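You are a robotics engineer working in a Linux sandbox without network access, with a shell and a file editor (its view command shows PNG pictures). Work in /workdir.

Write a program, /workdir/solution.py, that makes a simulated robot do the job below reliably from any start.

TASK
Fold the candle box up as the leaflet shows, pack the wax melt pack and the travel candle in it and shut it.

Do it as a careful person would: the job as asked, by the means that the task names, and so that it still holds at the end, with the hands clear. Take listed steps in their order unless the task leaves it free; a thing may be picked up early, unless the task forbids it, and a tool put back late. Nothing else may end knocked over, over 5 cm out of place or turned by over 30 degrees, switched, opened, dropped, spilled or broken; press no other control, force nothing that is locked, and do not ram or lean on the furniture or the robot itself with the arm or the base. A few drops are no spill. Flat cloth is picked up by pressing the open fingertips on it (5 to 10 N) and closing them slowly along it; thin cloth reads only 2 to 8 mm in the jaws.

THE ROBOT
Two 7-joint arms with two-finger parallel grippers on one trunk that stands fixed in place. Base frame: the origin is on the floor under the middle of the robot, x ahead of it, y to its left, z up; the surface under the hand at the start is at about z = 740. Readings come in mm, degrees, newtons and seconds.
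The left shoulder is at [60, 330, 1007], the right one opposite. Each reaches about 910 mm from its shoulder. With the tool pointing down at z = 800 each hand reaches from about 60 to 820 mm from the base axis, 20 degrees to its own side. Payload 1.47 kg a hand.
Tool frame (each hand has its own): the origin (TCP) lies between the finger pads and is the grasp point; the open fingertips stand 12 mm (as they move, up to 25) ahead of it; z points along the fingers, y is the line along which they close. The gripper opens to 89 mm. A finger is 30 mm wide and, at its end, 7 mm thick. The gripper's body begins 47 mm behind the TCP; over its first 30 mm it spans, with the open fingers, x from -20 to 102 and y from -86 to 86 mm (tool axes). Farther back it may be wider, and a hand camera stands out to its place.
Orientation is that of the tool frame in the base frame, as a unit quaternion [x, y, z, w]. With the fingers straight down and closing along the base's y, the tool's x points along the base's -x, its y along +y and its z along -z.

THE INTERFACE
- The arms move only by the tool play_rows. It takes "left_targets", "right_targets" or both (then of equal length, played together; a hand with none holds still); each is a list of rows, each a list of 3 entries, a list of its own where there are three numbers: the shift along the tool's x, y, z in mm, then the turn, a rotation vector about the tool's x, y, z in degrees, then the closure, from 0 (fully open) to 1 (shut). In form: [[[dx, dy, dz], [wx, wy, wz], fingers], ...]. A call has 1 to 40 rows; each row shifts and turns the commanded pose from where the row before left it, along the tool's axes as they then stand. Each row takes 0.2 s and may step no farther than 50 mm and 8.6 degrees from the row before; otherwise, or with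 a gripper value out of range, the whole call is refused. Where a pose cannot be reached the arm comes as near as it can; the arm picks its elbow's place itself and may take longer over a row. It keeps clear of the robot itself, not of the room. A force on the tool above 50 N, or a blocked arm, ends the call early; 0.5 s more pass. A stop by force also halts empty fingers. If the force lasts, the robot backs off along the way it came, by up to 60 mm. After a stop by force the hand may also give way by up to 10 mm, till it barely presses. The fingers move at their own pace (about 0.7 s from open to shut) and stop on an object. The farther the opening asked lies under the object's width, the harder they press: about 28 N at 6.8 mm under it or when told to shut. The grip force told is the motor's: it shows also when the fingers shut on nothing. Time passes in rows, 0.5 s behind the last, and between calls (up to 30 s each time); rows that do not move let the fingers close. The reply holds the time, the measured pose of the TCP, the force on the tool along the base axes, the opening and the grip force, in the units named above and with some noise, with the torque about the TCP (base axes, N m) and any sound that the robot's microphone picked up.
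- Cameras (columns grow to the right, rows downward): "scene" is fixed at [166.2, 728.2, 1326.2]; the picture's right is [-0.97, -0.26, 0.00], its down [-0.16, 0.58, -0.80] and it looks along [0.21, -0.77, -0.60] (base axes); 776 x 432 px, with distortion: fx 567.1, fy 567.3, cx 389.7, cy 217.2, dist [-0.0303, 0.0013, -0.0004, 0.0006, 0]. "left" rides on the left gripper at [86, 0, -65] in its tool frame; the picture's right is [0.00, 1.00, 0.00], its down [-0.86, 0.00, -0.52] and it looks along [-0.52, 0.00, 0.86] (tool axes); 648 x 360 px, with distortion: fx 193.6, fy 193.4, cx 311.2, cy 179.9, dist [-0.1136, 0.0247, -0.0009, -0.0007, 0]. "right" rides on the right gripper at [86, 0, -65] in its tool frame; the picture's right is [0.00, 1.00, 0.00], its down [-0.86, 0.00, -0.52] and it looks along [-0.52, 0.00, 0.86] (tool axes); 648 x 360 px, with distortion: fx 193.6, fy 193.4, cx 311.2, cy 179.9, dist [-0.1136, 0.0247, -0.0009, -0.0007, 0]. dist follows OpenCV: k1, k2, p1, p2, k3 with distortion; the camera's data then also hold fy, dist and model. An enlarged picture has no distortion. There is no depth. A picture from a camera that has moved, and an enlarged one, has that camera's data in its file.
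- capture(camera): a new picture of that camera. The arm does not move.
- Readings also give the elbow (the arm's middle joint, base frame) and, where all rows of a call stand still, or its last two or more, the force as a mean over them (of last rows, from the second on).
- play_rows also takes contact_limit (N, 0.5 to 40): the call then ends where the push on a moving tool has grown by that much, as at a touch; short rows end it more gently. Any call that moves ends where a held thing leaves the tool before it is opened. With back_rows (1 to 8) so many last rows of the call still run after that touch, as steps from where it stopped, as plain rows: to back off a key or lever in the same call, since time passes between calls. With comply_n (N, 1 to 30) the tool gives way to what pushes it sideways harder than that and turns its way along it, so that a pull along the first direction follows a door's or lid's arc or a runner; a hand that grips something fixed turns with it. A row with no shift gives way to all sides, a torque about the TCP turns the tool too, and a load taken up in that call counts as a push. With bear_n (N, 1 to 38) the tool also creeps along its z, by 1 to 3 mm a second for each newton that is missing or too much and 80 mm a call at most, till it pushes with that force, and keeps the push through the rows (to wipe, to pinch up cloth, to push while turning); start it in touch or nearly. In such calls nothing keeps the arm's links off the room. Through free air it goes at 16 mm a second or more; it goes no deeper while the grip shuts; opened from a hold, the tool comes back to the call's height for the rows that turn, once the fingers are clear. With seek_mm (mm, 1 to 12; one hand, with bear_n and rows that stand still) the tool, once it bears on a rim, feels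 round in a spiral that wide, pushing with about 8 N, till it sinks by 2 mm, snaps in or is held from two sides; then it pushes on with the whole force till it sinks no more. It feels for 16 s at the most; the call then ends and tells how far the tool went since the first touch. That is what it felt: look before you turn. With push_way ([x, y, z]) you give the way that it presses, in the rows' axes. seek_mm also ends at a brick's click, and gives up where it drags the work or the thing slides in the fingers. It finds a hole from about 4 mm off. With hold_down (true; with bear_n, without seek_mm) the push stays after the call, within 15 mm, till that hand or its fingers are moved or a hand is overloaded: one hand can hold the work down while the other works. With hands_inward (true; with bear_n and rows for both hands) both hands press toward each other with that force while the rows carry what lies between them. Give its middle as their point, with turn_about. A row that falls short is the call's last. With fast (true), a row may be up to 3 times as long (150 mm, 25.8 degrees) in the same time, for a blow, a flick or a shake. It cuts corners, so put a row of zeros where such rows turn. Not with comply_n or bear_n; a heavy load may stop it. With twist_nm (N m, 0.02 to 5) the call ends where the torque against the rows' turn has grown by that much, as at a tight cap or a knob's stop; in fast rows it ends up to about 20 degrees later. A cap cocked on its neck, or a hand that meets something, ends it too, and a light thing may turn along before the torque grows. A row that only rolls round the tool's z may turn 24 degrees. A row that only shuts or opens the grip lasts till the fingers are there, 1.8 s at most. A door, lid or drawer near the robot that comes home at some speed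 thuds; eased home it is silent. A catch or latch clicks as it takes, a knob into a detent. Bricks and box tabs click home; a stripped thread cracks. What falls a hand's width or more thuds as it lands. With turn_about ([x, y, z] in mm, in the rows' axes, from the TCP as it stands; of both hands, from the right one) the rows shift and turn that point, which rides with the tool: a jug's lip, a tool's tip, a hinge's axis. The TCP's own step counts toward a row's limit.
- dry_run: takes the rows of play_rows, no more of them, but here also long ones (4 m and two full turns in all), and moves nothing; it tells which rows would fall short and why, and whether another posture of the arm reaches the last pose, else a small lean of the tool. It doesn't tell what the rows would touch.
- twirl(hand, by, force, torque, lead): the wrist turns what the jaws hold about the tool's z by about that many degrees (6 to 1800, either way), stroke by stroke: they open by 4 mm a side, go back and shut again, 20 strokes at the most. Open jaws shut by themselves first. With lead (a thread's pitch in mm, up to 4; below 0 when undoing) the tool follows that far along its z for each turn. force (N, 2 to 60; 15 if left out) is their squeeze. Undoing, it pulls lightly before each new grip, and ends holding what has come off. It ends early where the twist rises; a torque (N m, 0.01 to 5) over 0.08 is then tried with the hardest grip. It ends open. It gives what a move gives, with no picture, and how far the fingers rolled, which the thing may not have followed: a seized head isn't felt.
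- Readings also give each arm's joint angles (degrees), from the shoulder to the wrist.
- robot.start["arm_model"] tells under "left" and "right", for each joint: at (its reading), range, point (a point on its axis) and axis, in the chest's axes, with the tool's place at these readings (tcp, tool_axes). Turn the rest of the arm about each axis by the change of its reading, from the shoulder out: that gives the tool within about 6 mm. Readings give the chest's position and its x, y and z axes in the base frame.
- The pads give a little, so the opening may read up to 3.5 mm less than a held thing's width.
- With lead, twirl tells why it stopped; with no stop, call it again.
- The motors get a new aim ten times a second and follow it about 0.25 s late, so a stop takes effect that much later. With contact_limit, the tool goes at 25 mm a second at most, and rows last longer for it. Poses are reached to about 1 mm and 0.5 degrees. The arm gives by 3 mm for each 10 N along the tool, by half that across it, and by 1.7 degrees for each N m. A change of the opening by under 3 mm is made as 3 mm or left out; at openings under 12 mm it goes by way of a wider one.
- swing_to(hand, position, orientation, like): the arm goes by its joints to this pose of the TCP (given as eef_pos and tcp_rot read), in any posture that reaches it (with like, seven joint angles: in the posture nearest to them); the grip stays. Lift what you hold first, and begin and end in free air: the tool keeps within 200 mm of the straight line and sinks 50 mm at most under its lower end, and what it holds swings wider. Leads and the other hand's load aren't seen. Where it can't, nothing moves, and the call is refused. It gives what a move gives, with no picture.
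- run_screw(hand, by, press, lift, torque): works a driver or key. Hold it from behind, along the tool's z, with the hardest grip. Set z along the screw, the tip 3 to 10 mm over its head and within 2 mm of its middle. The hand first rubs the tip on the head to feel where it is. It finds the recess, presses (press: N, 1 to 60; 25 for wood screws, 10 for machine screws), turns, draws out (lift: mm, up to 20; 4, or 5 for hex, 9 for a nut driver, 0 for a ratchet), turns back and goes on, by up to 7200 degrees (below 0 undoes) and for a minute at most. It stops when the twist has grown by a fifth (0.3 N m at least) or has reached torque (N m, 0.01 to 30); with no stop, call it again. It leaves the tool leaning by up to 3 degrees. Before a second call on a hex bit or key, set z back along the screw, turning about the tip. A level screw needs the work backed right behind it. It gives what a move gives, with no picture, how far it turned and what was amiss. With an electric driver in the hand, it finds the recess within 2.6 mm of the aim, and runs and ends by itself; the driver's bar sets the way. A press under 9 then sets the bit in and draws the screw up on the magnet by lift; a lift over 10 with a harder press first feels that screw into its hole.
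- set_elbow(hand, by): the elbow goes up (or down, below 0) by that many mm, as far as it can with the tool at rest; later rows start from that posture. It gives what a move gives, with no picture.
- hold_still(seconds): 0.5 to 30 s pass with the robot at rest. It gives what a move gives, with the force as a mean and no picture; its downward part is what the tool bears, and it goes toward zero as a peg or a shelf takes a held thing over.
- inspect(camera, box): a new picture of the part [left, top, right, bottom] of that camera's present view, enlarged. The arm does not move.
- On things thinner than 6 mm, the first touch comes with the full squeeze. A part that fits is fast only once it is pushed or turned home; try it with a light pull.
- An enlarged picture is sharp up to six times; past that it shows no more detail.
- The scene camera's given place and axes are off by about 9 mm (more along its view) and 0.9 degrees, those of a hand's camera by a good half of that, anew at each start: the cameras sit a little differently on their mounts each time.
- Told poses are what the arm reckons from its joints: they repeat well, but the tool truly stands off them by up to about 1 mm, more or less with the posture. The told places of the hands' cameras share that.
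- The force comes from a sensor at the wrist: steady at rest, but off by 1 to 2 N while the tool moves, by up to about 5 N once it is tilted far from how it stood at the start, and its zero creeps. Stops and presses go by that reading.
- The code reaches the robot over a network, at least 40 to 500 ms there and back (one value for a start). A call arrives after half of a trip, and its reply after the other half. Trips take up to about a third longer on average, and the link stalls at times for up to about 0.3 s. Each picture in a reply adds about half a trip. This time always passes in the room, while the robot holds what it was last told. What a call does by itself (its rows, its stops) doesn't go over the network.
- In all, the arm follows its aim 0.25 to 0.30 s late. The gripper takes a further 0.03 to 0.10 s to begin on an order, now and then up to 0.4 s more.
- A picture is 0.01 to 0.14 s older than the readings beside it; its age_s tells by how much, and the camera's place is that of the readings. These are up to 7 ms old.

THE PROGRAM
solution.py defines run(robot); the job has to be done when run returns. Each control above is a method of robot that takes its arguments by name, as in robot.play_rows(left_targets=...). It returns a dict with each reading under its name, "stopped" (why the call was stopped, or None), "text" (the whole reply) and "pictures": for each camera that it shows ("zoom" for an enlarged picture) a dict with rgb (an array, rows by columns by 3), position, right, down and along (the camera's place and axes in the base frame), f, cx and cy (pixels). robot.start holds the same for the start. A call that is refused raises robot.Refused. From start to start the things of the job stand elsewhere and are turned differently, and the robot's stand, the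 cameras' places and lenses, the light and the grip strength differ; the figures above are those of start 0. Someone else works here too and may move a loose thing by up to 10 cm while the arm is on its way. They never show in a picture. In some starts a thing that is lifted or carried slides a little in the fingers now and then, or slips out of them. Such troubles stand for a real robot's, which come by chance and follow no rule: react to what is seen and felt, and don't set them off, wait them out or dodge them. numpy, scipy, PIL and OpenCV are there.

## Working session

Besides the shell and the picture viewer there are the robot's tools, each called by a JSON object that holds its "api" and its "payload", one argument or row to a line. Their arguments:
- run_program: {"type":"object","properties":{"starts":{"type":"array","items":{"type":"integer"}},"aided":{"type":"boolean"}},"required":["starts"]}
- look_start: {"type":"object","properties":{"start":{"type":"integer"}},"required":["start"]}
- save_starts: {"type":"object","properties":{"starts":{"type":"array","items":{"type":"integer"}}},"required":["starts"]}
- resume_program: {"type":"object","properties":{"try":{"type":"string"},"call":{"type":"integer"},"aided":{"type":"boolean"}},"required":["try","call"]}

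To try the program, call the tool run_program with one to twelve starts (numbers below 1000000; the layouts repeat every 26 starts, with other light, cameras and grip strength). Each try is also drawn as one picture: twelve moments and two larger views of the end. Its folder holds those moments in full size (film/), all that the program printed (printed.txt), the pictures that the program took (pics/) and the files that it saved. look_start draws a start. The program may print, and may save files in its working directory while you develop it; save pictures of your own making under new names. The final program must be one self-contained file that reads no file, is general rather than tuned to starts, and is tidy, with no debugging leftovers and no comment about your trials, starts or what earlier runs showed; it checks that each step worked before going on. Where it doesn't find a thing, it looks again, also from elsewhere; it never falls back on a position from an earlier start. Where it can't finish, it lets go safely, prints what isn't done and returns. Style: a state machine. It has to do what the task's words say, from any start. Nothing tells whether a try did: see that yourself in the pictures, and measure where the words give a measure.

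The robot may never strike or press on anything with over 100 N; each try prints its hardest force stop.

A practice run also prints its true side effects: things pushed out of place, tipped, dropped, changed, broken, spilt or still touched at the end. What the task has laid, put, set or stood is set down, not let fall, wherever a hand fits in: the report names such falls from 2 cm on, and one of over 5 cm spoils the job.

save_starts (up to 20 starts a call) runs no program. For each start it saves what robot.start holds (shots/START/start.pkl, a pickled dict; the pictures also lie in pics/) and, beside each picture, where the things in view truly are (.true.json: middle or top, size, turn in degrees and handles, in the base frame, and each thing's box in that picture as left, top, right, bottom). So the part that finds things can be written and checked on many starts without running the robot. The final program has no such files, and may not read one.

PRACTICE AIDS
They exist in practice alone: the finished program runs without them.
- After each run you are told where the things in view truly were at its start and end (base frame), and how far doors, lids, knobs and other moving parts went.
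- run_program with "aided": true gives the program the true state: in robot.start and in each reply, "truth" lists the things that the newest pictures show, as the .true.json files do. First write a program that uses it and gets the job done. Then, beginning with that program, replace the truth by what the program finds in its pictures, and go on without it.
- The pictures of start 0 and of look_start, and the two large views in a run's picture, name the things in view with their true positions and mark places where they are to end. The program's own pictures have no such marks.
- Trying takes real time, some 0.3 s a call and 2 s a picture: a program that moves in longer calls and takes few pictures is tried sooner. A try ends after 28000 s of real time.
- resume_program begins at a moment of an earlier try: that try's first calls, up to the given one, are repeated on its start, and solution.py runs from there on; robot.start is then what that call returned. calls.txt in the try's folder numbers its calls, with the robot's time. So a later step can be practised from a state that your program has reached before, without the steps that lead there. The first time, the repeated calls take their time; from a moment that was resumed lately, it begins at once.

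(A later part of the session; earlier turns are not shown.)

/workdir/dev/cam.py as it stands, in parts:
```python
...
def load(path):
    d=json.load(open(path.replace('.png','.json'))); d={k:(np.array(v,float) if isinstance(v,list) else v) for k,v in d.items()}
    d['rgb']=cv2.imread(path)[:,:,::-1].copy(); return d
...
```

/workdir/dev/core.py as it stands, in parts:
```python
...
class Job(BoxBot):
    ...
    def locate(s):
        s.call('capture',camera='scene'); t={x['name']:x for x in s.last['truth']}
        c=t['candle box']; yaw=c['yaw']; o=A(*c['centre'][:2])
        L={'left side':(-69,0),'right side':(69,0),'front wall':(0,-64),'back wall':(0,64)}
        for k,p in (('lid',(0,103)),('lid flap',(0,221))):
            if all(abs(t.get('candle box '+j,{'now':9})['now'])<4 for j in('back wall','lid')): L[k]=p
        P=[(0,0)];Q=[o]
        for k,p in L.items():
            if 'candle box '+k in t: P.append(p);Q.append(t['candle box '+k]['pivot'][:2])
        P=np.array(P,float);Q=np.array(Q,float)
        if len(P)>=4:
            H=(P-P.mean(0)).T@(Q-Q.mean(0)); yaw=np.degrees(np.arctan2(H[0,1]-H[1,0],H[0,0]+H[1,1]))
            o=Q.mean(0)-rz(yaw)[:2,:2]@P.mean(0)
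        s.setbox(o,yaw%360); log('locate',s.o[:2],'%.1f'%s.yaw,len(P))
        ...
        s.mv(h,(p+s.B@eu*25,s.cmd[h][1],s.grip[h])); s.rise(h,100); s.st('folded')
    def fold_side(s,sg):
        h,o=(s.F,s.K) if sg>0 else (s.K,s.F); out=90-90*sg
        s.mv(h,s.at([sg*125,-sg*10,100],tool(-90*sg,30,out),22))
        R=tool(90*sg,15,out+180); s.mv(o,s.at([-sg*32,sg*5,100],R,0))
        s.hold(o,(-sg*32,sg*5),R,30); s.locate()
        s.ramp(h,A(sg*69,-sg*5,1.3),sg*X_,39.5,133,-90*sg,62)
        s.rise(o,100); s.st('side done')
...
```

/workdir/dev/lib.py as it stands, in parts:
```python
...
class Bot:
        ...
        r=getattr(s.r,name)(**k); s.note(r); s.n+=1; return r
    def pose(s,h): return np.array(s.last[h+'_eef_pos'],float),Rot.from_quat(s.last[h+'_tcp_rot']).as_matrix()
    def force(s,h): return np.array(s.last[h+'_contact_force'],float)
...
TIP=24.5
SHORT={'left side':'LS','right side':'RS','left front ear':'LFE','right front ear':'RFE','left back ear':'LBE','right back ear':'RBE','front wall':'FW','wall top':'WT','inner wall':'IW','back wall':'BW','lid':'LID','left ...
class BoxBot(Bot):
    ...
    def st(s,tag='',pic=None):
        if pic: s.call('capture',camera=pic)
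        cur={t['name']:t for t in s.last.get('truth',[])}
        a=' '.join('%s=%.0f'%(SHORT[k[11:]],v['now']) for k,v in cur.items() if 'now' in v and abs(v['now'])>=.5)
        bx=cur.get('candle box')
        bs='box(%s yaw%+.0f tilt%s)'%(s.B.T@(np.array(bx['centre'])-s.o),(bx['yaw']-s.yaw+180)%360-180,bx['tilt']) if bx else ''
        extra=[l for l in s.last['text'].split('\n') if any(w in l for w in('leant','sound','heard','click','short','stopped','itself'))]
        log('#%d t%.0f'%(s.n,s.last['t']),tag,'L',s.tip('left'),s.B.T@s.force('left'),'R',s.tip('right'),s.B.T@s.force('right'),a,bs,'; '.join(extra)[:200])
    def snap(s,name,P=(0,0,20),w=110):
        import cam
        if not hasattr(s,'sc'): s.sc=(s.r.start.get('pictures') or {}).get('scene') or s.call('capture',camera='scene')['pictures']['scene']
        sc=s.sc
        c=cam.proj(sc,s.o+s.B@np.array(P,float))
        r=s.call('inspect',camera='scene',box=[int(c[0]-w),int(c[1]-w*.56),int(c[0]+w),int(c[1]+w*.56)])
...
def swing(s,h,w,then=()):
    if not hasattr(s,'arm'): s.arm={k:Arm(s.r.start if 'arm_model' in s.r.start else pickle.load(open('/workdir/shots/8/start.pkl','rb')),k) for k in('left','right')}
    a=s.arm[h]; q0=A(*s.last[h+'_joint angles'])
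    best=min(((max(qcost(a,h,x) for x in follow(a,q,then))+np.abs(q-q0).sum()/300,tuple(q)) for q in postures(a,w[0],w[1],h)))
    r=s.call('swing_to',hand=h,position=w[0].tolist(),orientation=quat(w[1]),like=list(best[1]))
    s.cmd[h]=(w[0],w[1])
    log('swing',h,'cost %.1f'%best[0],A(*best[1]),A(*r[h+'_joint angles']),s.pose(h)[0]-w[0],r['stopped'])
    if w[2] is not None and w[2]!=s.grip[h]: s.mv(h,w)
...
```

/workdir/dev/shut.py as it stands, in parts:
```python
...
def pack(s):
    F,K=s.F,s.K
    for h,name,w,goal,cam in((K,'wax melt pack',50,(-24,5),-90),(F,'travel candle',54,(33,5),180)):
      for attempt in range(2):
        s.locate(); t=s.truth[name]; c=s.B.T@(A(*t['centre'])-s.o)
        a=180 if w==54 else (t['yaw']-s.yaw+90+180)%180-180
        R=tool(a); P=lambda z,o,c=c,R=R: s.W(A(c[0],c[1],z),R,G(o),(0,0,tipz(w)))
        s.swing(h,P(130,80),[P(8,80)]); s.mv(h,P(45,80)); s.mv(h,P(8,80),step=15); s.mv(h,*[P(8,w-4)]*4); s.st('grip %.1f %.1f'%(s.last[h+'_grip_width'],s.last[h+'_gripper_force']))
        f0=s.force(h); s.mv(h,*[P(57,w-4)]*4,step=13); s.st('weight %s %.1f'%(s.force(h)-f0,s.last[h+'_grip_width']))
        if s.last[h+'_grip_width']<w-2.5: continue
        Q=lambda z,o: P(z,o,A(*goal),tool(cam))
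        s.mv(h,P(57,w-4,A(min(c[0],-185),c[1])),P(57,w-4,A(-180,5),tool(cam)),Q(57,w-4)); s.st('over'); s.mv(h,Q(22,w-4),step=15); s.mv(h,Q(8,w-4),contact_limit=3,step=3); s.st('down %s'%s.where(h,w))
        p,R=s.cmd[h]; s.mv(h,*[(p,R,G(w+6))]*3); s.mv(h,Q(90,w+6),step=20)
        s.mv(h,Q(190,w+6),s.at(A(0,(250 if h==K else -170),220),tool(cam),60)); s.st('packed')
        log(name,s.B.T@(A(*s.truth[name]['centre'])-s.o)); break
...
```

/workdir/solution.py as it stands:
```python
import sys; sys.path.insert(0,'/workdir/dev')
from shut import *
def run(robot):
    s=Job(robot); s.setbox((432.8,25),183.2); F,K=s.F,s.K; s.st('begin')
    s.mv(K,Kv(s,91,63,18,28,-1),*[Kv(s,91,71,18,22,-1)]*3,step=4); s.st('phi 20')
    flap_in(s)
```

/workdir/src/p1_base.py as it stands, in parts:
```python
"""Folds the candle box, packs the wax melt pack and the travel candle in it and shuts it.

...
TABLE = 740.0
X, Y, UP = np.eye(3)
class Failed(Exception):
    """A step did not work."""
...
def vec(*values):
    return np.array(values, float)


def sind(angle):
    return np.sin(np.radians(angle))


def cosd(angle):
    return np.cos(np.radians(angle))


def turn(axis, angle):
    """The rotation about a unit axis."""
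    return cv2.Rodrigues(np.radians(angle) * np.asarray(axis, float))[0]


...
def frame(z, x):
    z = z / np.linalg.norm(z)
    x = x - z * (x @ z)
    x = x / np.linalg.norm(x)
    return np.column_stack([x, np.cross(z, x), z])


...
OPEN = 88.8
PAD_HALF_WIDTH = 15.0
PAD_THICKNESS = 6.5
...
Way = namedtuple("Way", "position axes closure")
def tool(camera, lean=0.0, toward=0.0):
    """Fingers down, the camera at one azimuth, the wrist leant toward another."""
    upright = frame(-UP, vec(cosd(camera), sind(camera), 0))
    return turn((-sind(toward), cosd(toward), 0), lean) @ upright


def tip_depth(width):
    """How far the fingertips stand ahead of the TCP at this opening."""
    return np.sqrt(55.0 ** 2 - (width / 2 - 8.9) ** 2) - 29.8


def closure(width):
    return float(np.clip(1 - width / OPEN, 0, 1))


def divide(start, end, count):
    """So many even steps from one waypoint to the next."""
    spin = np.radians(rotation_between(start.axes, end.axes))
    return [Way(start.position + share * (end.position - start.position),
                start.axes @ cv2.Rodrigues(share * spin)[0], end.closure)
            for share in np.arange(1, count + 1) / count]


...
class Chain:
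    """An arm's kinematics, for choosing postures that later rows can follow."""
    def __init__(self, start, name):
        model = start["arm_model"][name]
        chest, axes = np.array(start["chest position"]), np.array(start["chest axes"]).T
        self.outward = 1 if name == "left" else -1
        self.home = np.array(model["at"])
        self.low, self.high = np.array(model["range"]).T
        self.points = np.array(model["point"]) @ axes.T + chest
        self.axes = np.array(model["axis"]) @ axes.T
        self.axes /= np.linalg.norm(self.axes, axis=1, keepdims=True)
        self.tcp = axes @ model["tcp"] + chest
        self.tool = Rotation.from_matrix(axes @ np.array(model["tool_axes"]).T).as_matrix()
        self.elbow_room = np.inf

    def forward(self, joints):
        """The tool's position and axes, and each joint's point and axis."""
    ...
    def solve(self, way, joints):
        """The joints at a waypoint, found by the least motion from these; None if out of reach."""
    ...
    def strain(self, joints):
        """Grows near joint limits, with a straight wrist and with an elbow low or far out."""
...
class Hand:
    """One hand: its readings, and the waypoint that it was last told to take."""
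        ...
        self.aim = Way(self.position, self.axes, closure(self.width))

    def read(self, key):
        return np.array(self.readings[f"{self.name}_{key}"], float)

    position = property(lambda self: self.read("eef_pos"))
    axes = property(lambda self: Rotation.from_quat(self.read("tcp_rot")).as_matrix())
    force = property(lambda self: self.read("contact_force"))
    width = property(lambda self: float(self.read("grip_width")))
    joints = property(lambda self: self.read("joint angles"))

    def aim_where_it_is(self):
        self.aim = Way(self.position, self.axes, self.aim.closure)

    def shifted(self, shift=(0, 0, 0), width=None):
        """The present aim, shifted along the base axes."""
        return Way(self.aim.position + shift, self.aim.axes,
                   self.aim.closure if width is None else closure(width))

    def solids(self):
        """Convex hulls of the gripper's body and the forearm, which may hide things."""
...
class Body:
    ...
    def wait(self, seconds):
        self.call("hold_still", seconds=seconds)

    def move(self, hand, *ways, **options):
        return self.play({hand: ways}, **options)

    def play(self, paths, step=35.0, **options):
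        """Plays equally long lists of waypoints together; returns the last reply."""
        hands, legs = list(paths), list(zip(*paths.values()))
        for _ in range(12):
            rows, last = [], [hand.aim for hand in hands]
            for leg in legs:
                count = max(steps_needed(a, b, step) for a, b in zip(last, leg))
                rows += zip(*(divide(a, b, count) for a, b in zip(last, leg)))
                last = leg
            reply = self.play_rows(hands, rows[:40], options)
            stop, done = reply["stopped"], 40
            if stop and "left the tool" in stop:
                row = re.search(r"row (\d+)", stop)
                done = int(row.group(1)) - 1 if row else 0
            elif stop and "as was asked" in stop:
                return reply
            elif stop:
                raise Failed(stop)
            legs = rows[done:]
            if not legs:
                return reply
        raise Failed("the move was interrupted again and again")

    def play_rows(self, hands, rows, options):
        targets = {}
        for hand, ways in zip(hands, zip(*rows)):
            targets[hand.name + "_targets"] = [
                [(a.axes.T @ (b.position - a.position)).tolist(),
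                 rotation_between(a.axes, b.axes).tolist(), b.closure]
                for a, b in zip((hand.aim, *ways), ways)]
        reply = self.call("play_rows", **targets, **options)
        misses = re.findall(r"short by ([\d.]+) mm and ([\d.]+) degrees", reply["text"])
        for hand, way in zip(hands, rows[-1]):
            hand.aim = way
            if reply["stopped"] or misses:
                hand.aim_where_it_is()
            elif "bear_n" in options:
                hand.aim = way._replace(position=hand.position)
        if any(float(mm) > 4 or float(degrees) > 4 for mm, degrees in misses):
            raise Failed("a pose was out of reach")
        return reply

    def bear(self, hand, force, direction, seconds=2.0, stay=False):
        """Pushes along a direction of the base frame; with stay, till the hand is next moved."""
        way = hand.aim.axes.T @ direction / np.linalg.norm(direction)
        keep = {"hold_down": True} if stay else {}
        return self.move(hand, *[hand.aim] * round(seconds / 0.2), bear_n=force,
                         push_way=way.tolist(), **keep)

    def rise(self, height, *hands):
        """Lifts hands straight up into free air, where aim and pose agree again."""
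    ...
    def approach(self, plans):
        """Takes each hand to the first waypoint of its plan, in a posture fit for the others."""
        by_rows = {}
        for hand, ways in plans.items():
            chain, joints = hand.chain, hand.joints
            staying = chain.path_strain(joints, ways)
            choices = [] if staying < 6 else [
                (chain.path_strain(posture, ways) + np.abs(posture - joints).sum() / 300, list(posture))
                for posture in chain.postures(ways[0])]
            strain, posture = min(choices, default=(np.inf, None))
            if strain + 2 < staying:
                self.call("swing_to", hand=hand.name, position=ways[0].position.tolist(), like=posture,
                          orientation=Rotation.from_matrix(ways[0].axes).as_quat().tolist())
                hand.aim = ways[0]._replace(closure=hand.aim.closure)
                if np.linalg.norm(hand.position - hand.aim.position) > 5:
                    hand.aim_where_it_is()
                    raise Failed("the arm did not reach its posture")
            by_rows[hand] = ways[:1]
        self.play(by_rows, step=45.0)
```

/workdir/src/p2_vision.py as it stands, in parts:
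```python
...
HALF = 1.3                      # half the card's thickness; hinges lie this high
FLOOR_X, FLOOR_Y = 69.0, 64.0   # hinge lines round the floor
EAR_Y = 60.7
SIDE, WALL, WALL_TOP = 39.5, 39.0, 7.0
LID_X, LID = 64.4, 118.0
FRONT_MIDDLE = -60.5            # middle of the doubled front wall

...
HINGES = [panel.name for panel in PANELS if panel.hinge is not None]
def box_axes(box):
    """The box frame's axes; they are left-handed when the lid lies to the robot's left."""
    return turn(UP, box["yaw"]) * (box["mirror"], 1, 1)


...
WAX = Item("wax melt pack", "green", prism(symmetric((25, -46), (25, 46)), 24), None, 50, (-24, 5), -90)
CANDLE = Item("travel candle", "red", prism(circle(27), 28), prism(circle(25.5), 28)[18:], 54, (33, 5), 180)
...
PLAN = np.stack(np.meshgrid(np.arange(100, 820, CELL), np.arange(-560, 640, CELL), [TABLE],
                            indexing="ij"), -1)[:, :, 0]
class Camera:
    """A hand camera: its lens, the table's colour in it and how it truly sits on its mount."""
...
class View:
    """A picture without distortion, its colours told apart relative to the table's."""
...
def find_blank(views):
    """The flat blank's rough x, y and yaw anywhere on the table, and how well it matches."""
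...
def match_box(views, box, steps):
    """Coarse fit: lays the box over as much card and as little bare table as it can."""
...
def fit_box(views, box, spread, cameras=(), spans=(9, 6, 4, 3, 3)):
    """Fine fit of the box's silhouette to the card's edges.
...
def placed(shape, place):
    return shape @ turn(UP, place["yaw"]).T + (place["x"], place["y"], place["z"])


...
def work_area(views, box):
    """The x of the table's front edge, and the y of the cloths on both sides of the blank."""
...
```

View /tmp/a.png

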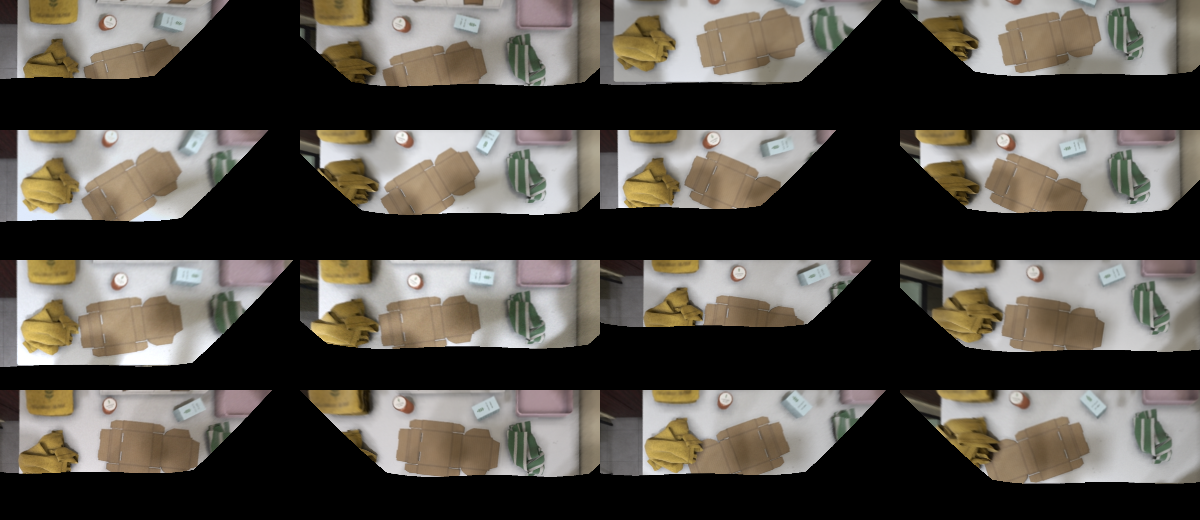

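```bash
cd /workdir/src && cat > p3_job.py <<'E'


# ---------------------------------------------------------------------------- the workbench

class Bench(Body):
    """The hands at the box: keeps track of it and turns box-frame places into waypoints."""

    def __init__(self, robot):
        super().__init__(robot)
        self.cameras = {}
        self.box = dict.fromkeys([*HINGES, "rise"], 0.0)
        self.front, self.rear = self.hands
        self.items = {}
        self.goal = self.region = None

    def to_base(self, point):
        return vec(self.box["x"], self.box["y"], TABLE) + box_axes(self.box) @ point

    def to_box(self, point):
        return box_axes(self.box).T @ (point - self.to_base((0, 0, 0)))

    def along(self, *direction):
        return box_axes(self.box) @ direction

    def way(self, point, axes, width, offset=None):
        """The waypoint that has a point of the tool (else its tip's middle) at a point of the box."""
        offset = (0, 0, tip_depth(width)) if offset is None else offset
        return Way(self.to_base(point - axes @ offset),
                   box_axes(self.box) @ axes * (1, self.box["mirror"], 1), closure(width))

    def pad_way(self, point, axes, width, side, x=0.0):
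        """Likewise for the tip of the pad that lies toward one side."""
        return self.way(point, axes, width, (x, np.sign(axes[:, 1] @ side) * width / 2, tip_depth(width)))

    def pivoted(self, way, point, axis, angle):
        """A waypoint turned about a line of the box frame."""
        axes, centre = box_axes(self.box), self.to_base(point)
        spin = axes @ turn(axis, angle) @ axes.T
        return Way(centre + spin @ (way.position - centre), spin @ way.axes, way.closure)

    def tip(self, hand, x=0.0):
        return self.to_box(hand.position + hand.axes @ (x, 0, tip_depth(hand.width)))

    def push(self, hand):
        """The force that the hand exerts, in the box frame."""
        return -box_axes(self.box).T @ hand.force

    def view(self, hand, picture):
        if hand not in self.cameras:
            self.cameras[hand] = Camera(picture)
        return View(self.cameras[hand], picture, self.left.solids() + self.right.solids())

    def look(self, *hands):
        return [self.view(hand, self.call("capture", camera=hand.name)["pictures"][hand.name])
                for hand in hands or self.hands]

    def step_back(self):
        """Lifts the hands that are in free air, for another view."""
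        free = [hand for hand in self.hands if hand.position[2] > TABLE + 85 and hand.width > -1]
        if free:
            self.play({hand: [hand.shifted(50 * UP)] for hand in free})

    def locate(self, **loose):
        """Measures the box's place and the hinges named, which may be off by the degrees given."""
        spread = {"x": 12, "y": 12, "yaw": 6, **{key: 2.5 for key in HINGES if self.box[key] > 3}, **loose}
        steps = {"x": 32, "y": 32, "yaw": 12, **{key: off for key, off in loose.items() if off > 5}}
        for _ in range(3):
            views = self.look()
            fits = [fit_box(views, guess, spread) for guess in (self.box, match_box(views, self.box, steps))]
            fit = max(fits, key=lambda fit: fit.agreement[:, 0].sum())
            matched, telling = fit.agreement.sum(axis=0)
            if matched > 0.6 * telling and max(fit.doubt[key] for key in ("x", "y", "yaw")) < 1:
                self.box.update({key: fit.box[key] for key in ("x", "y", "yaw", *loose)})
                return views
            self.step_back()
        raise Failed("the box was not to be made out")

    def clear_stretch(self):
        """A y at which a finger has room beside the far edge."""
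        things = [self.to_box(corner)[:2] for item, place in self.items.values()
                  for corner in placed(item.shape, place)]

        def room(y):
            return min([40] + [np.linalg.norm(thing - (-122, y)) for thing in things]) - abs(y - 5) / 20
        return max(range(-40, 46, 5), key=room)

    def hold(self, hand, point, axes, force, height=2 * HALF):
        """Keeps a point pressed down with the shut fingers."""
        self.move(hand, *(self.way((*point, height + z), axes, 0) for z in (55, 20, 9, 4)))
        self.bear(hand, force, -UP, stay=True)
        if self.push(hand)[2] > -force / 2:
            raise Failed("the holding hand found nothing to press on")

    def pinch(self, hand, way, thickness=2 * HALF):
        """Shuts the fingers and makes sure of what is between them."""
        self.move(hand, way._replace(closure=1.0))
        self.check_pinch(hand, thickness)

    def check_pinch(self, hand, thickness=2 * HALF):
        if not thickness - 1.5 < hand.width < thickness + 2:
            raise Failed(f"the {hand.name} hand's fingers are {hand.width:.1f} mm apart, not {thickness:.1f}")

    def feel(self, hand, way_at, depth, direction, force, stiffness):
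        """Goes deeper or back along a line till the hand pushes with about this force."""
        idle = self.push(hand) @ direction
        for _ in range(6):
            self.move(hand, *[way_at(depth)] * 2, step=4)
            missing = force - (self.push(hand) @ direction - idle)
            if abs(missing) < 1.2:
                return depth
            depth += np.clip(missing / stiffness, -4, 4)
        raise Failed("the finger did not find its touch")

    def let_go(self):
        """Opens the fingers and takes both hands away, upward."""
        for hand in self.hands:
            hand.aim_where_it_is()
            try:
                if hand.position[2] < TABLE + 200:
                    width = min(hand.width + 20, OPEN) if hand.width > 1 else 0
                    self.move(hand, *[hand.shifted(width=width)] * 3)
                    self.move(hand, hand.shifted(-45 * hand.axes[:, 2]), step=12)
                self.rise(220, hand)
            except Failed as trouble:
                print(f"the {hand.name} hand could not draw back: {trouble}")


def lid_frame(back, lid=0.0):
    """The lid's hinge, the direction along the lid and its inner face's normal."""
    angle = back + lid
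    return (vec(0, FLOOR_Y + WALL * cosd(back), HALF + WALL * sind(back)),
            vec(0, cosd(angle), sind(angle)), vec(0, -sind(angle), cosd(angle)))


def lid_point(back, lid, x, along, inward):
    hinge, direction, normal = lid_frame(back, lid)
    return hinge + x * X + along * direction + inward * normal


# ---------------------------------------------------------------------------- the job

class Job(Bench):
    """The states: each is a method that returns the name of the next one."""

    TRIES = 3

    def run(self, state="survey"):
        failures = Counter()
        while state != "done":
            try:
                state = getattr(self, state)()
            except Failed as trouble:
                print(f"{state}: {trouble}")
                failures[state] += 1
                self.let_go()
                if failures[state] == self.TRIES:
                    print(f"Not done: {state.replace('_', ' ')} and the steps after it.")
                    return
        print("The box is folded, packed and shut.")

    # -- finding things

    def survey(self):
        """Finds the blank and the items, and from the blank's views how the cameras sit."""
        pictures = self.readings.get("pictures") or {}
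        at_start = all(hand.name in pictures for hand in self.hands)
        sights = [[self.view(hand, pictures[hand.name]) for hand in self.hands] if at_start else self.look()]
        for swivel in (180, 270, 180, 90, 180, 270):
            match, x, y, _ = find_blank(sights[-1])
            self.spread_hands(*((x, y) if match > 0.4 else (440, 60)), swivel)
            sights = sights[-2:] + [self.look()]
            if len(sights) == 3 and swivel == 270 and self.calibrate(sum(sights, [])):
                break
        else:
            raise Failed("the blank was not found")
        views = sum(sights, [])
        mirror = self.box["mirror"] = 1 if cosd(self.box["yaw"]) < 0 else -1
        self.front, self.rear = self.hands[::mirror]
        edge, right, left = work_area(views, self.box)
        middle = (left + right) / 2
        self.right.chain.elbow_room = 530 - middle
        self.goal = {"x": edge + 135, "y": middle + 45 * mirror, "yaw": 90.0 + 90 * mirror}
        x, y = PLAN[..., 0], PLAN[..., 1]
        self.region = (x > edge) & (x < edge + 400) & (y > right - 80) & (y < left + 100)
        for item in (WAX, CANDLE):
            place = find_item(item, views, self.region)
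            if place:
                self.items[item.name] = item, place
        return "crease_near_side"

    def spread_hands(self, x, y, swivel):
        """Poses both hands over a spot, their cameras turned so far from the robot by way of inboard."""
        ahead, apart, height = {90: (0, 190, 260), 180: (45, 165, 220), 270: (0, 120, 160)}[swivel]
        paths = {}
        for hand in self.hands:
            side = hand.chain.outward
            now = (side * (np.degrees(np.arctan2(*hand.aim.axes[1::-1, 0])) - 180) + 45) % 360 - 45
            place = vec(x + ahead, y + side * apart, TABLE + height)
            paths[hand] = [Way(place, tool(180 + side * angle), 0.0) for angle in np.linspace(now, swivel, 4)]
        self.play(paths, step=45.0)

    def calibrate(self, views):
        """Fits the blank and both cameras' mounts to views of it; tells whether they all agree."""
        cameras = list(self.cameras.values())
        for camera in cameras:
            camera.error[:] = 0
        match, x, y, yaw = find_blank(views)
        guess = {**self.box, "x": x, "y": y, "yaw": yaw, "mirror": 1}
        fit = fit_box(views, guess, {"x": 20, "y": 20, "yaw": 6}, cameras, (14, 12, 9, 6, 4, 3, 3))
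        self.box = fit.box
        return match > 0.3 and len(fit.agreement) > 4 and all(a > 0.6 * b for a, b in fit.agreement)

    # -- leaflet, step 2: the sides

    def crease_near_side(self):
        """Holds the near side flat and lifts the rest, so that the side then stands off the table."""
        y, upright = self.clear_stretch(), tool(-90)
        self.approach({self.front: [self.way((88, y, z), upright, 0) for z in (110, 0)],
                       self.rear: [self.way((-85, y, z), tool(90, 4, 180), 70) for z in (110, 0)]})
        self.locate(near=8)
        self.hold(self.front, (88, y), upright, 25)
        self.box.update(rise=max(self.box["near"], 0), near=0.0)
        for _ in range(3):
            self.locate()
            self.lift_far_edge(y)
            self.box["rise"] = 12.0
            self.locate(rise=8)
            if self.box["rise"] > 7:
                self.rise(100, self.front)
                self.box.update(near=self.box["rise"], rise=0.0)
                return "fold_near_side"
        self.box.update(near=self.box["rise"], rise=0.0)
        raise Failed("the blank's far edge slid off the finger")

    def lift_far_edge(self, y):
        """Presses a pad against the far edge and takes it along, upward, by friction."""
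        hand, axes, length = self.rear, tool(90, 4, 180), 2 * FLOOR_X + SIDE

        def at(radius, height, angle=0.0):
            point = (FLOOR_X - radius * cosd(angle), y, height + radius * sind(angle))
            return self.pad_way(point, axes, 70, -X)
        low = max(self.box["rise"] - 1.0, 0) if self.box["rise"] > 2 else 0
        self.move(hand, *(at(length + 8, z, low) for z in (45, 15, 6, 6)))
        height = 0 if low else -self.feel(hand, lambda depth: at(length + 8, -depth), -1, -UP, 2.5, 3.3)
        radius = length - self.feel(hand, lambda depth: at(length - depth, height, low), 4, X, 7.5, 1.3)
        self.move(hand, *(at(radius, height, angle) for angle in np.linspace(low, 36, 12)))
        self.wait(1.5)
        self.move(hand, *(at(radius, height, angle) for angle in (32, 28, 24, 20)),
                  at(length + 18, height, 20), self.way((-90, y, 135), axes, 70))

    def fold_near_side(self):
        self.fold_side("near", 1, self.front, self.rear, -5)
        return "crease_far_side"

    def crease_far_side(self):
        """Slides the blank by its near wall into free room, then lifts it off the held far side."""
        front, rear = self.front, self.rear
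        holding = tool(90, 30, 180)

        def wall(height, width):
            lean = 90 - self.box["near"] - 2
            point = vec(FLOOR_X, -10, HALF) + height * vec(sind(lean), 0, cosd(lean))
            return self.way(point, tool(-90, lean, 0), width)
        self.approach({front: [wall(100, 30), wall(17, 30)],
                       rear: [self.way((-120, 60, 130), tool(90, 15, 180), 0)]})
        self.locate()
        self.move(front, wall(70, 30), wall(45, 30), wall(30, 30), wall(17, 30))
        self.pinch(front, front.aim)
        self.box.update(self.goal)
        self.move(front, *divide(front.aim, wall(17, 0), 16))
        self.approach({rear: [self.way((-88, 25, z), holding, 0) for z in (100, 0)]})
        self.locate()
        self.hold(rear, (-86, 25), holding, 22)
        grip = front.aim

        def lifted(*angles):
            return [self.pivoted(grip, (-FLOOR_X, 0, HALF), -Y, angle) for angle in angles]
        self.move(front, *lifted(*range(3, 43, 3)))
        self.wait(2)
        self.check_pinch(front)
        self.move(front, *lifted(*range(38, 13, -4)))
        self.rise(100, rear)
        self.move(front, *lifted(10, 6, 3, 0), *[grip._replace(closure=closure(30))] * 2, wall(100, 30))
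        self.box["far"] = 15.0
        return "fold_far_side"

    def fold_far_side(self):
        self.fold_side("far", -1, self.rear, self.front, self.clear_stretch())
        return "fold_front_ears"

    def fold_side(self, name, side, hand, holder, y):
        """Runs a slanted pad under the side's edge and folds it well past upright, as it springs back."""
        outward, slant, width, bite = side * X, 30, 22, 11
        axes, holding = tool(-90 * side, slant, 90 - 90 * side), tool(90 * side, 15, 90 + 90 * side)
        ramp = -axes[:, 2]
        lowest = 1 + PAD_THICKNESS * sind(slant)

        def beside(height):
            return self.pad_way((side * (FLOOR_X + SIDE + 7), y, height), axes, width, outward)

        def under(angle):
            across = cosd(angle) * outward + sind(angle) * UP
            edge = (vec(side * FLOOR_X, y, HALF) + SIDE * across
                    + HALF * (sind(angle) * outward - cosd(angle) * UP))
            if angle < 90 - slant:
                return self.pad_way(edge - ramp * min(bite, (edge[2] - lowest) / cosd(slant)), axes, width, outward)
            return self.pad_way(edge - bite * across, axes, width, outward)
        spot = (-side * 32, y + side * 10)
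        self.approach({hand: [beside(100), beside(lowest), under(133)],
                       holder: [self.way((*spot, z), holding, 0) for z in (100, 0)]})
        self.locate(**{name: 8})
        self.hold(holder, spot, holding, 30)
        self.locate()
        self.move(hand, beside(55), beside(20), beside(10), beside(lowest))
        self.move(hand, *map(under, np.linspace(12, 133, 28)), step=5)
        self.wait(9)
        self.move(hand, *map(under, np.linspace(133, 62, 10)))
        self.move(hand, hand.shifted(self.along(*25 * ramp)))
        self.rise(110, hand, holder)
        self.box[name] = 77.0
        self.locate(**{name: 12})
        if self.box[name] < 65:
            raise Failed(f"the {name} side stands at only {self.box[name]:.0f} degrees")

    # -- leaflet, step 3: the ears

    def fold_front_ears(self):
        self.fold_ears("front", -1, self.front, self.rear)
        return "fold_back_ears"

    def fold_back_ears(self):
        self.fold_ears("back", 1, self.rear, self.front)
        return "fold_front_wall"

    def fold_ears(self, name, end, hand, holder):
        """Pinches each ear from above and turns it about its hinge."""
        holding, spot = tool(-90 * end, 10, -90 * end), (0, -end * 128)

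        def ear(wall, angle, width, height=19):
            side = 1 if wall == "near" else -1
            lean = 90 - self.box[wall]
            hinge, inward = vec(side * sind(lean), 0, cosd(lean)), vec(-side * cosd(lean), 0, sind(lean))
            across = cosd(angle) * end * Y + sind(angle) * inward
            point = vec(side * FLOOR_X, end * EAR_Y, HALF) + height * hinge + 32 * across
            return self.way(point, frame(-hinge, side * across), width)
        walls = [wall for wall in ("near", "far") if self.box[f"{wall} {name} ear"] < 45]
        self.approach({holder: [self.way((*spot, z), holding, 0) for z in (110, 0)],
                       hand: [ear("near", 0, 30, 110),
                              *(ear(wall, angle, 0) for wall in walls for angle in (0, 70, 142, 70))]})
        self.locate()
        self.hold(holder, spot, holding, 18)
        self.locate()
        for wall in walls:
            self.move(hand, *(ear(wall, 0, 30, height) for height in (90, 55, 40, 28, 19)))
            self.pinch(hand, hand.aim)
            self.move(hand, *(ear(wall, angle, 0) for angle in np.linspace(0, 142, 20)[1:]))
            self.wait(5)
            self.check_pinch(hand)
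            self.box[f"{wall} {name} ear"] = 83.0
            self.move(hand, *(ear(wall, angle, 0) for angle in np.linspace(142, 80, 9)[1:]),
                      *[ear(wall, 80, 24)] * 3, ear(wall, 80, 24, 90))
        self.rise(110, holder)

    # -- leaflet, steps 4 and 5: the front wall, rolled in over the ears

    def fold_front_wall(self):
        """Raises the front flap with a finger, rolls it over the ears and presses its tabs home."""
        front, rear = self.front, self.rear
        gripping, x = tool(90, 18, 90), -33

        def wall(lift, width, out=0):
            return self.way((FLOOR_X + out, 12, 9.6 + lift), gripping, width)

        def finger(x, y, z, lean, side, back=0.0):
            return self.way((x, y, z), tool(180, lean, -90), 0, (0, side, tip_depth(0) - back))

        def heading(angle):
            return vec(-cosd(angle), sind(angle))

        def raising(angle, shift):
            point = (vec(shift - FLOOR_Y, HALF) + 87.3 * heading(angle) + HALF * heading(angle - 90)
                     - 15 * heading(max(angle, 60)))
            return finger(np.interp(angle, (45, 85), (20, x)), *point, np.interp(angle, (60, 90), (30, 15)), 13, 8.5)

        def rolling(angle, radius, *tool_point):
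            point = (vec(-63, 40.3) + WALL_TOP * heading(min(angle, 140)) + radius * heading(angle)
                     + HALF * heading(angle - 90))
            return finger(x, *point, *tool_point)
        self.approach({front: [finger(20, -170, 90, 30, 6.5), raising(22, 0), raising(90, 0), finger(x, -50, 5, 0, 0)],
                       rear: [wall(100, 30, 5), wall(0, 0)]})
        self.locate()
        self.move(rear, wall(100, 30, 5), wall(45, 30, 5), wall(28, 30, 5), wall(14, 30, 4), wall(0, 30, 4))
        self.pinch(rear, wall(0, 0))
        self.box["near"] = 88.0
        self.locate()
        grip = rear.aim

        def lifted(height):
            return grip._replace(position=grip.position + height * UP)
        self.move(rear, lifted(58), step=15)
        self.check_pinch(rear)
        self.move(front, finger(20, -170, 30, 30, 6.5))
        self.move(front, raising(22, -28), raising(22, -7), step=8)
        self.play({rear: [lifted(height) for height in (40, 20, 0, -7, -7)],
                   front: [raising(22, shift) for shift in (-6, -3, 1, 1, 1)]}, step=8)
        self.move(front, *(raising(angle, 1) for angle in np.linspace(22, 90, 18)[1:]))
        self.move(front, *(rolling(angle, 27, np.interp(angle, (110, 170), (15, 0)), 6.5)
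                           for angle in range(110, 181, 10)), step=3)
        self.move(front, rolling(184, 22, 0, -6.5),
                  *(rolling(angle, radius, 0, -6.5) for angle, radius in ((195, 24), (210, 27), (225, 31), (233, 35))),
                  step=2.5)
        self.move(front, *(rolling(angle, radius, 0, -13, 8.5)
                           for angle, radius in ((245, 25), (258, 25), (270, 25), (282, 26))), step=2)
        self.move(front, *[finger(x, -50, 4.5, 0, 0)] * 3, step=3)
        self.bear(front, 13, self.along(0, -1, 0))
        self.bear(front, 32, self.along(0, -0.35, -1), 2.4, stay=True)
        self.move(rear, *[rear.shifted(width=26)] * 3, rear.shifted(75 * UP, 26))
        self.box.update({"front": 90.0, "top": 60.0, "inner": 118.0, "near": 88.0, "far": 88.0,
                         "near front ear": 90.0, "far front ear": 90.0})
        self.box["x"], self.box["y"] = self.to_base((0, self.tip(front)[1] + 44, 0))[:2]
        self.locate()
        pressing = tool(90, 33, 0)
        self.move(rear, *(self.way((52, FRONT_MIDDLE, z), pressing, 0) for z in (85, 65, 52)))
        heard = ""
        for force in (20, 32):
            heard += self.bear(rear, force, -UP)["text"]
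        height = self.tip(rear)[2]
        self.move(rear, rear.shifted(50 * UP), step=12)
        self.move(front, front.shifted(self.along(0, 12, 18)), step=4)
        self.rise(130, front, rear)
        if "click" not in heard and height > 45:
            raise Failed("the inner wall's tabs did not click home")
        self.box.update(top=88.0, inner=92.0)
        return "crease_lid"

    # -- leaflet, steps 6 and 7: the back wall, the wings and the flap

    def crease_lid(self):
        """Tips the box forward by its front wall, so that the other hand can pinch the lid's parts."""
        front, rear = self.front, self.rear
        foot, rest = (0, -65, 0), 50

        def tipped(way, tilt):
            return self.pivoted(way, foot, X, tilt)

        def wall(width, tilt=0, lift=0):
            return tipped(self.way((20, FRONT_MIDDLE, 16 + lift), tool(180), width), tilt)

        def wing(side, width, tilt, back, fold=0, away=0, lead=0):
            hinge, along, normal = lid_frame(back)
            across = cosd(fold) * side * X + sind(fold) * normal
            shaft = cosd(10) * along + sind(10) * across
            point = hinge + side * LID_X * X + 80 * along + 22 * across + away * shaft + lead * (normal + along / 3)
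            return tipped(self.way(point, frame(-shaft, across), width), tilt)

        def flap(width, tilt, back, fold=0, away=0):
            hinge, along, normal = lid_frame(back)
            shaft = cosd(fold) * along + sind(fold) * normal
            return tipped(self.way(hinge + LID * along + (8 + away) * shaft, frame(-shaft, -X), width), tilt)

        def together(*stations):
            moments = np.vstack([np.linspace(a, b, 7)[1:] for a, b in zip(stations, stations[1:])])
            self.play({front: [wall(0, tilt) for tilt, _, _ in moments],
                       rear: [wing(-1, 0, tilt, back, lead=lead) for tilt, back, lead in moments]})

        def roll(side):
            self.move(rear, *(wing(side, 0, 20, rest, fold) for fold in np.linspace(0, 106, 16)[1:]))
            self.wait(2)
            self.check_pinch(rear)
            self.move(rear, *(wing(side, 0, 20, rest, fold) for fold in np.linspace(106, 58, 8)[1:]),
                      *[wing(side, 30, 20, rest, 58)] * 3, wing(side, 30, 20, rest, 58, 90))
        self.approach({rear: [self.way((0, 200, 220), tool(90), 60)],
                       front: [wall(34, 0, 110), wall(0), wall(0, 45)]})
        self.locate()
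        self.move(front, *(wall(34, 0, lift) for lift in (60, 36, 24, 12, 0)))
        self.pinch(front, front.aim, 9.4)
        self.box.update(self.goal)
        self.move(front, *divide(front.aim, wall(0), 5), *(wall(0, tilt) for tilt in range(5, 46, 5)))
        self.approach({rear: [wing(-1, 60, 45, 0, 0, 90), wing(-1, 0, 45, 0), wing(-1, 0, 5, 92),
                              *(wing(-1, 0, 20, rest, fold) for fold in (0, 55, 106)),
                              *(wing(1, 0, 20, rest, fold) for fold in (45, 0, 55, 106)),
                              flap(0, 20, rest), flap(0, 0, 18, 100)]})
        self.move(rear, wing(-1, 60, 45, 0, 0, 10), step=20)
        self.move(rear, *[wing(-1, 0, 45, 0)] * 3)
        self.check_pinch(rear)
        together((45, 0, 0), (25, 20, 5), (5, 55, 7), (5, 92, 7))
        self.wait(3)
        together((5, 92, 7), (20, rest, 0))
        roll(-1)
        self.move(rear, wing(-1, 60, 20, rest, 90, 90), *(wing(1, 60, 20, rest, fold, 90) for fold in (90, 45, 0)))
        self.move(rear, wing(1, 60, 20, rest, 0, 10), step=20)
        self.move(rear, *[wing(1, 0, 20, rest)] * 3)
        self.check_pinch(rear)
        roll(1)
        self.move(rear, wing(1, 60, 20, rest, 90, 90), flap(60, 20, rest, 0, 55))
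        self.move(rear, flap(60, 20, rest, 0, 10), step=20)
        self.move(rear, *[flap(0, 20, rest)] * 3)
        self.check_pinch(rear)
        tilts = np.linspace(20, 0, 6)[1:]
        self.play({front: [wall(0, tilt) for tilt in tilts], rear: [flap(0, tilt, rest, 20 - tilt) for tilt in tilts]})
        self.move(front, *[wall(34)] * 3, wall(34, 0, 60), self.way((20, -220, 150), tool(180), 34))
        self.move(rear, *(flap(0, 0, *pair) for pair in np.linspace((rest, 20), (18, 100), 14)))
        self.wait(2)
        self.check_pinch(rear)
        self.move(rear, *(flap(0, 0, *pair) for pair in np.linspace((18, 100), (rest, 54), 9)),
                  *[flap(40, 0, rest, 54)] * 3, flap(40, 0, rest, 54, 70))
        self.rise(260, rear)
        self.box.update({"back": 48.0, "lid": 12.0, "near wing": 59.0, "far wing": 59.0, "flap": 54.0})
        self.locate(back=10, lid=10)
        return "pack_wax"

    # -- packing

    def pack_wax(self):
        self.pack(WAX)
        return "pack_candle"

    def pack_candle(self):
        self.pack(CANDLE)
        return "tuck_wings"

    def seek(self, item, views):
        place = find_item(item, views, self.region)
        for _ in range(2):
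            if not place:
                self.step_back()
                place = find_item(item, self.look(), self.region)
        if not place:
            raise Failed(f"the {item.name} was not found")
        self.items[item.name] = item, place
        return place

    def pack(self, item):
        """Carries an item, low over the table and round the raised lid, to its slot."""
        views = self.locate()
        place = find_item(item, views, self.region) or self.items.get(item.name, (item, None))[1]
        place = place or self.seek(item, views)
        hand = self.left if place["y"] > self.box["y"] else self.right
        other = self.right if hand is self.left else self.left
        firm, slack, wide, low, carry = item.width - 4, item.width + 6, 80, 8, 57

        def at(spot, height, camera, width):
            return self.way((*spot, height), tool(camera), width, (0, 0, tip_depth(item.width)))

        def grasp_of(place):
            spot = self.to_box(vec(place["x"], place["y"], TABLE))[:2]
            across = self.box["mirror"] * (place["yaw"] - self.box["yaw"]) + 90
            camera = item.camera + (across - item.camera + 90) % 180 - 90 if item is WAX else item.camera
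            return spot, camera
        spot, camera = grasp_of(place)
        self.approach({other: [self.way((0, -220, 200) if other is self.front else (0, 270, 230),
                                        tool(-90 if other is self.front else 90), 60)]})
        self.approach({hand: [at(spot, 220, camera, wide), at(spot, low, camera, wide),
                              at((-180, 5), carry, item.camera, firm), at(item.slot, low, item.camera, firm)]})
        for _ in range(3):
            self.move(hand, at(spot, 90, camera, wide))
            before, (spot, camera) = spot, grasp_of(self.seek(item, self.look(hand)))
            if np.linalg.norm(spot - before) < 15:
                break
        self.move(hand, *(at(spot, height, camera, wide) for height in (70, 45, 30, 18, low)))
        self.move(hand, *[at(spot, low, camera, firm)] * 4)
        self.move(hand, at(spot, carry, camera, firm), step=13)
        if abs(hand.width - item.width) > 2.5:
            raise Failed(f"the {item.name} is not in the fingers")
        self.move(hand, at((min(spot[0], -185), spot[1]), carry, camera, firm),
                  at((-180, 5), carry, item.camera, firm), at(item.slot, carry, item.camera, firm))
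        if abs(hand.width - item.width) > 2.5:
            raise Failed(f"the {item.name} slipped out")
        self.move(hand, at(item.slot, 22, item.camera, firm), step=15)
        self.move(hand, at(item.slot, low - 1, item.camera, firm), contact_limit=3, step=3)
        self.move(hand, *[hand.shifted(width=slack)] * 3)
        self.move(hand, at(item.slot, 90, item.camera, slack), step=20)
        self.move(hand, at(item.slot, 200, item.camera, slack))

    # -- leaflet, step 8: shutting

    def on_lid(self, back, lid, squeeze, lean, gap=-1.0):
        """The rear hand with one finger on the lid's back and the other beside the far wing."""
        point = lid_point(back, lid, 15 + squeeze, 86, -HALF - gap)
        return self.pad_way(point, turn(X, -lean) @ tool(90, 15, 180), 80, X, -PAD_HALF_WIDTH)

    def tuck_wings(self):
        """Swings the lid over and holds both wings in while they enter between the sides."""
        front, rear = self.front, self.rear
        holding = turn(X, 35) @ tool(180)

        def at_wing(opening, x, inward=20, along=76):
            return self.way(lid_point(90, 90 - opening, x, along, inward), turn(X, 15) @ tool(180, 25, 0), 0,
                            (PAD_HALF_WIDTH, 0, tip_depth(0)))

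        def behind(y, z):
            way = self.on_lid(self.box["back"], self.box["lid"], -19, 50, 25)
            return way._replace(position=way.position + self.along(0, y, z))
        self.approach({rear: [self.way((0, 270, 230), tool(90), 80)]})
        self.approach({front: [self.way((45, -58, z), holding, 0) for z in (130, 40)] + [at_wing(52, 105), at_wing(26, 60)],
                       rear: [behind(110, 90), behind(0, 0), self.on_lid(90, 0, -19, 44), self.on_lid(90, 60, 0, 35)]})
        self.locate(back=8, lid=8)
        self.hold(front, (45, -57), holding, 10, 46)
        self.locate()
        back, lid = self.box["back"], self.box["lid"]
        self.move(rear, behind(70, 20), behind(0, 0))
        self.move(rear, self.on_lid(back, lid, -19, 50, 0), step=8)
        self.move(rear, *(self.on_lid(angle, lid, -19, lean, 0) for angle, lean in np.linspace((back, 50), (92, 44), 14)),
                  *(self.on_lid(92, angle, -19, 44, 0) for angle in np.linspace(lid, 38, 7)), self.on_lid(92, 38, -19, 44))
        self.move(front, self.way((60, -80, 65), holding, 0), self.way((125, -80, 80), holding, 0))
        self.rise(90, front)
        self.move(front, at_wing(52, 105), at_wing(52, 94), at_wing(52, 83))
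        self.play({rear: [self.on_lid(92, 38, squeeze, 44) for squeeze in (-12, -6, 0, 4, 4)],
                   front: [at_wing(52, 62.5 - squeeze) for squeeze in (-12, -6, 0, 4, 4)]}, step=3)
        openings = np.linspace(46, 26, 9)
        self.play({rear: [self.on_lid(91, 89 - opening, 4, min(44, opening + 2)) for opening in openings],
                   front: [at_wing(opening, 58.5) for opening in openings]}, step=4)
        self.play({rear: [self.on_lid(91, 63, -15, 28)], front: [at_wing(26, 80)]}, step=4)
        self.move(front, at_wing(26, 110), at_wing(26, 110, -70, 130))
        self.move(rear, self.on_lid(91, 63, -18, 28), *[self.on_lid(91, 71, -18, 22)] * 3, step=4)
        self.move(rear, rear.shifted(self.along(-10, 40, 50)))
        self.box.update({"back": 91.0, "lid": 71.0, "near wing": 86.0, "far wing": 86.0})
        return "tuck_flap"

    def tuck_flap(self):
        """Pushes the box against a fingertip on the flap's face, which then takes the flap down inside."""
        front, rear = self.front, self.rear
        edge = (-PAD_HALF_WIDTH, 0, tip_depth(0))

        def at_flap(y, z):
            return self.way((0, y, z), tool(-90, 8, 90), 0, edge)

        def at_back(y, z=36):
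            return self.way((0, y, z), tool(90, 30, 90), 0, edge)
        self.approach({front: [at_flap(-100, 150), at_flap(-63, 42)], rear: [at_back(120, 130), at_back(45)]})
        self.locate(lid=8)
        self.play({rear: [at_back(110, 110), at_back(85)], front: [at_flap(-100, 130), at_flap(-64, 105)]})
        self.move(rear, at_back(61), step=4)
        self.move(front, at_flap(-63, 74), step=8)
        self.play({front: [at_flap(-63, z) for z in (68, 64, 60, 60)], rear: [at_back(y) for y in (57, 50, 41, 41)]},
                  step=2)
        self.bear(rear, 11, self.along(0, -1, 0), 1.6, stay=True)
        self.move(front, at_flap(-63, 42), at_flap(-63, 42), step=1.5)
        flap, back = self.tip(front, edge[0])[1], self.tip(rear, edge[0])[1]
        self.play({front: [at_flap(flap - 4, 44), at_flap(flap - 14, 48)], rear: [at_back(back + 12), at_back(back + 25)]},
                  step=4)
        self.rise(130, front, rear)
        self.box["x"], self.box["y"] = self.to_base((0, back - 65, 0))[:2]
        self.box.update(back=87.0, lid=86.0, flap=90.0)
        return "press_lid"

    def press_lid(self):
        front = self.front
        self.approach({front: [self.way((0, -45, z), tool(-90), 0) for z in (130, 40)]})
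        self.locate(lid=6)
        self.move(front, *(self.way((0, -38, z), tool(-90), 0) for z in (90, 70, 60)))
        self.move(front, self.way((0, -38, 44), tool(-90), 0), step=3)
        self.bear(front, 12, -UP, 4)
        self.rise(140, front)
        self.box.update(back=87.0, lid=91.0)
        self.locate(lid=4)
        return "done"


def run(robot):
    Job(robot).run()
E
cat > dev_tail.py <<'E'


# ============================================================================ DEV HARNESS
import pickle, time, os, traceback
np.set_printoptions(precision=1, suppress=True, linewidth=250)
SHORT = {'left side':'LS','right side':'RS','left front ear':'LFE','right front ear':'RFE','left back ear':'LBE','right back ear':'RBE','front wall':'FW','wall top':'WT','inner wall':'IW','back wall':'BW','lid':'LID','left lid wing':'LW','right lid wing':'RW','lid flap':'FL'}
def hinge_of(name, m):
    near, far = ('right', 'left') if m > 0 else ('left', 'right')
    n = name.replace(near, 'near').replace(far, 'far').replace(' side', '').replace('lid wing', 'wing').replace('lid flap', 'flap')
    return {'front wall': 'front', 'wall top': 'top', 'inner wall': 'inner', 'back wall': 'back'}.get(n, n)
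class Dev(Job):
    TRUTH = False; STOP = None
    def __init__(s, robot):
        s.lines = []; s.n = 0; s.truth = {}; s.shown = {}; s.state = '-'; s.t0 = time.time(); s.shots = []; s.nlook = 0
        for t in robot.start.get('truth') or []: s.truth[t['name']] = t
        Job.__init__(s, robot)
    def log(s, *a):
        s.lines.append(re.sub(r'\. ', ' ', re.sub(r'\[ +', '[', re.sub(r' +', ' ', ' '.join(str(x) for x in a)))).replace('.]', ']'))
        open('log.txt', 'w').write('\n'.join(s.lines) + '\n')
    def call(s, control, **k):
        s.n += 1
        try: r = Job.call(s, control, **k)
        except Failed as e: s.log('#%d' % s.n, control, 'REFUSED', e); s.n -= 1; raise
        s.cur = {t['name']: t for t in r.get('truth') or []}; s.truth.update(s.cur)
        if control == 'capture':
            s.shots.append({a: b for a, b in s.readings.items() if a not in ('pictures', 'arm_model')} | {'picture': r['pictures'][k['camera']], 'camera': k['camera']})
            return r
        out = []
        for name, v in s.cur.items():
            if 'now' in v and name[11:] in SHORT:
                key = SHORT[name[11:]]
                if abs(v['now'] - s.shown.get(key, 0)) >= 1.5: out.append('%s=%.0f' % (key, v['now'])); s.shown[key] = v['now']
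        fs = bs = ''
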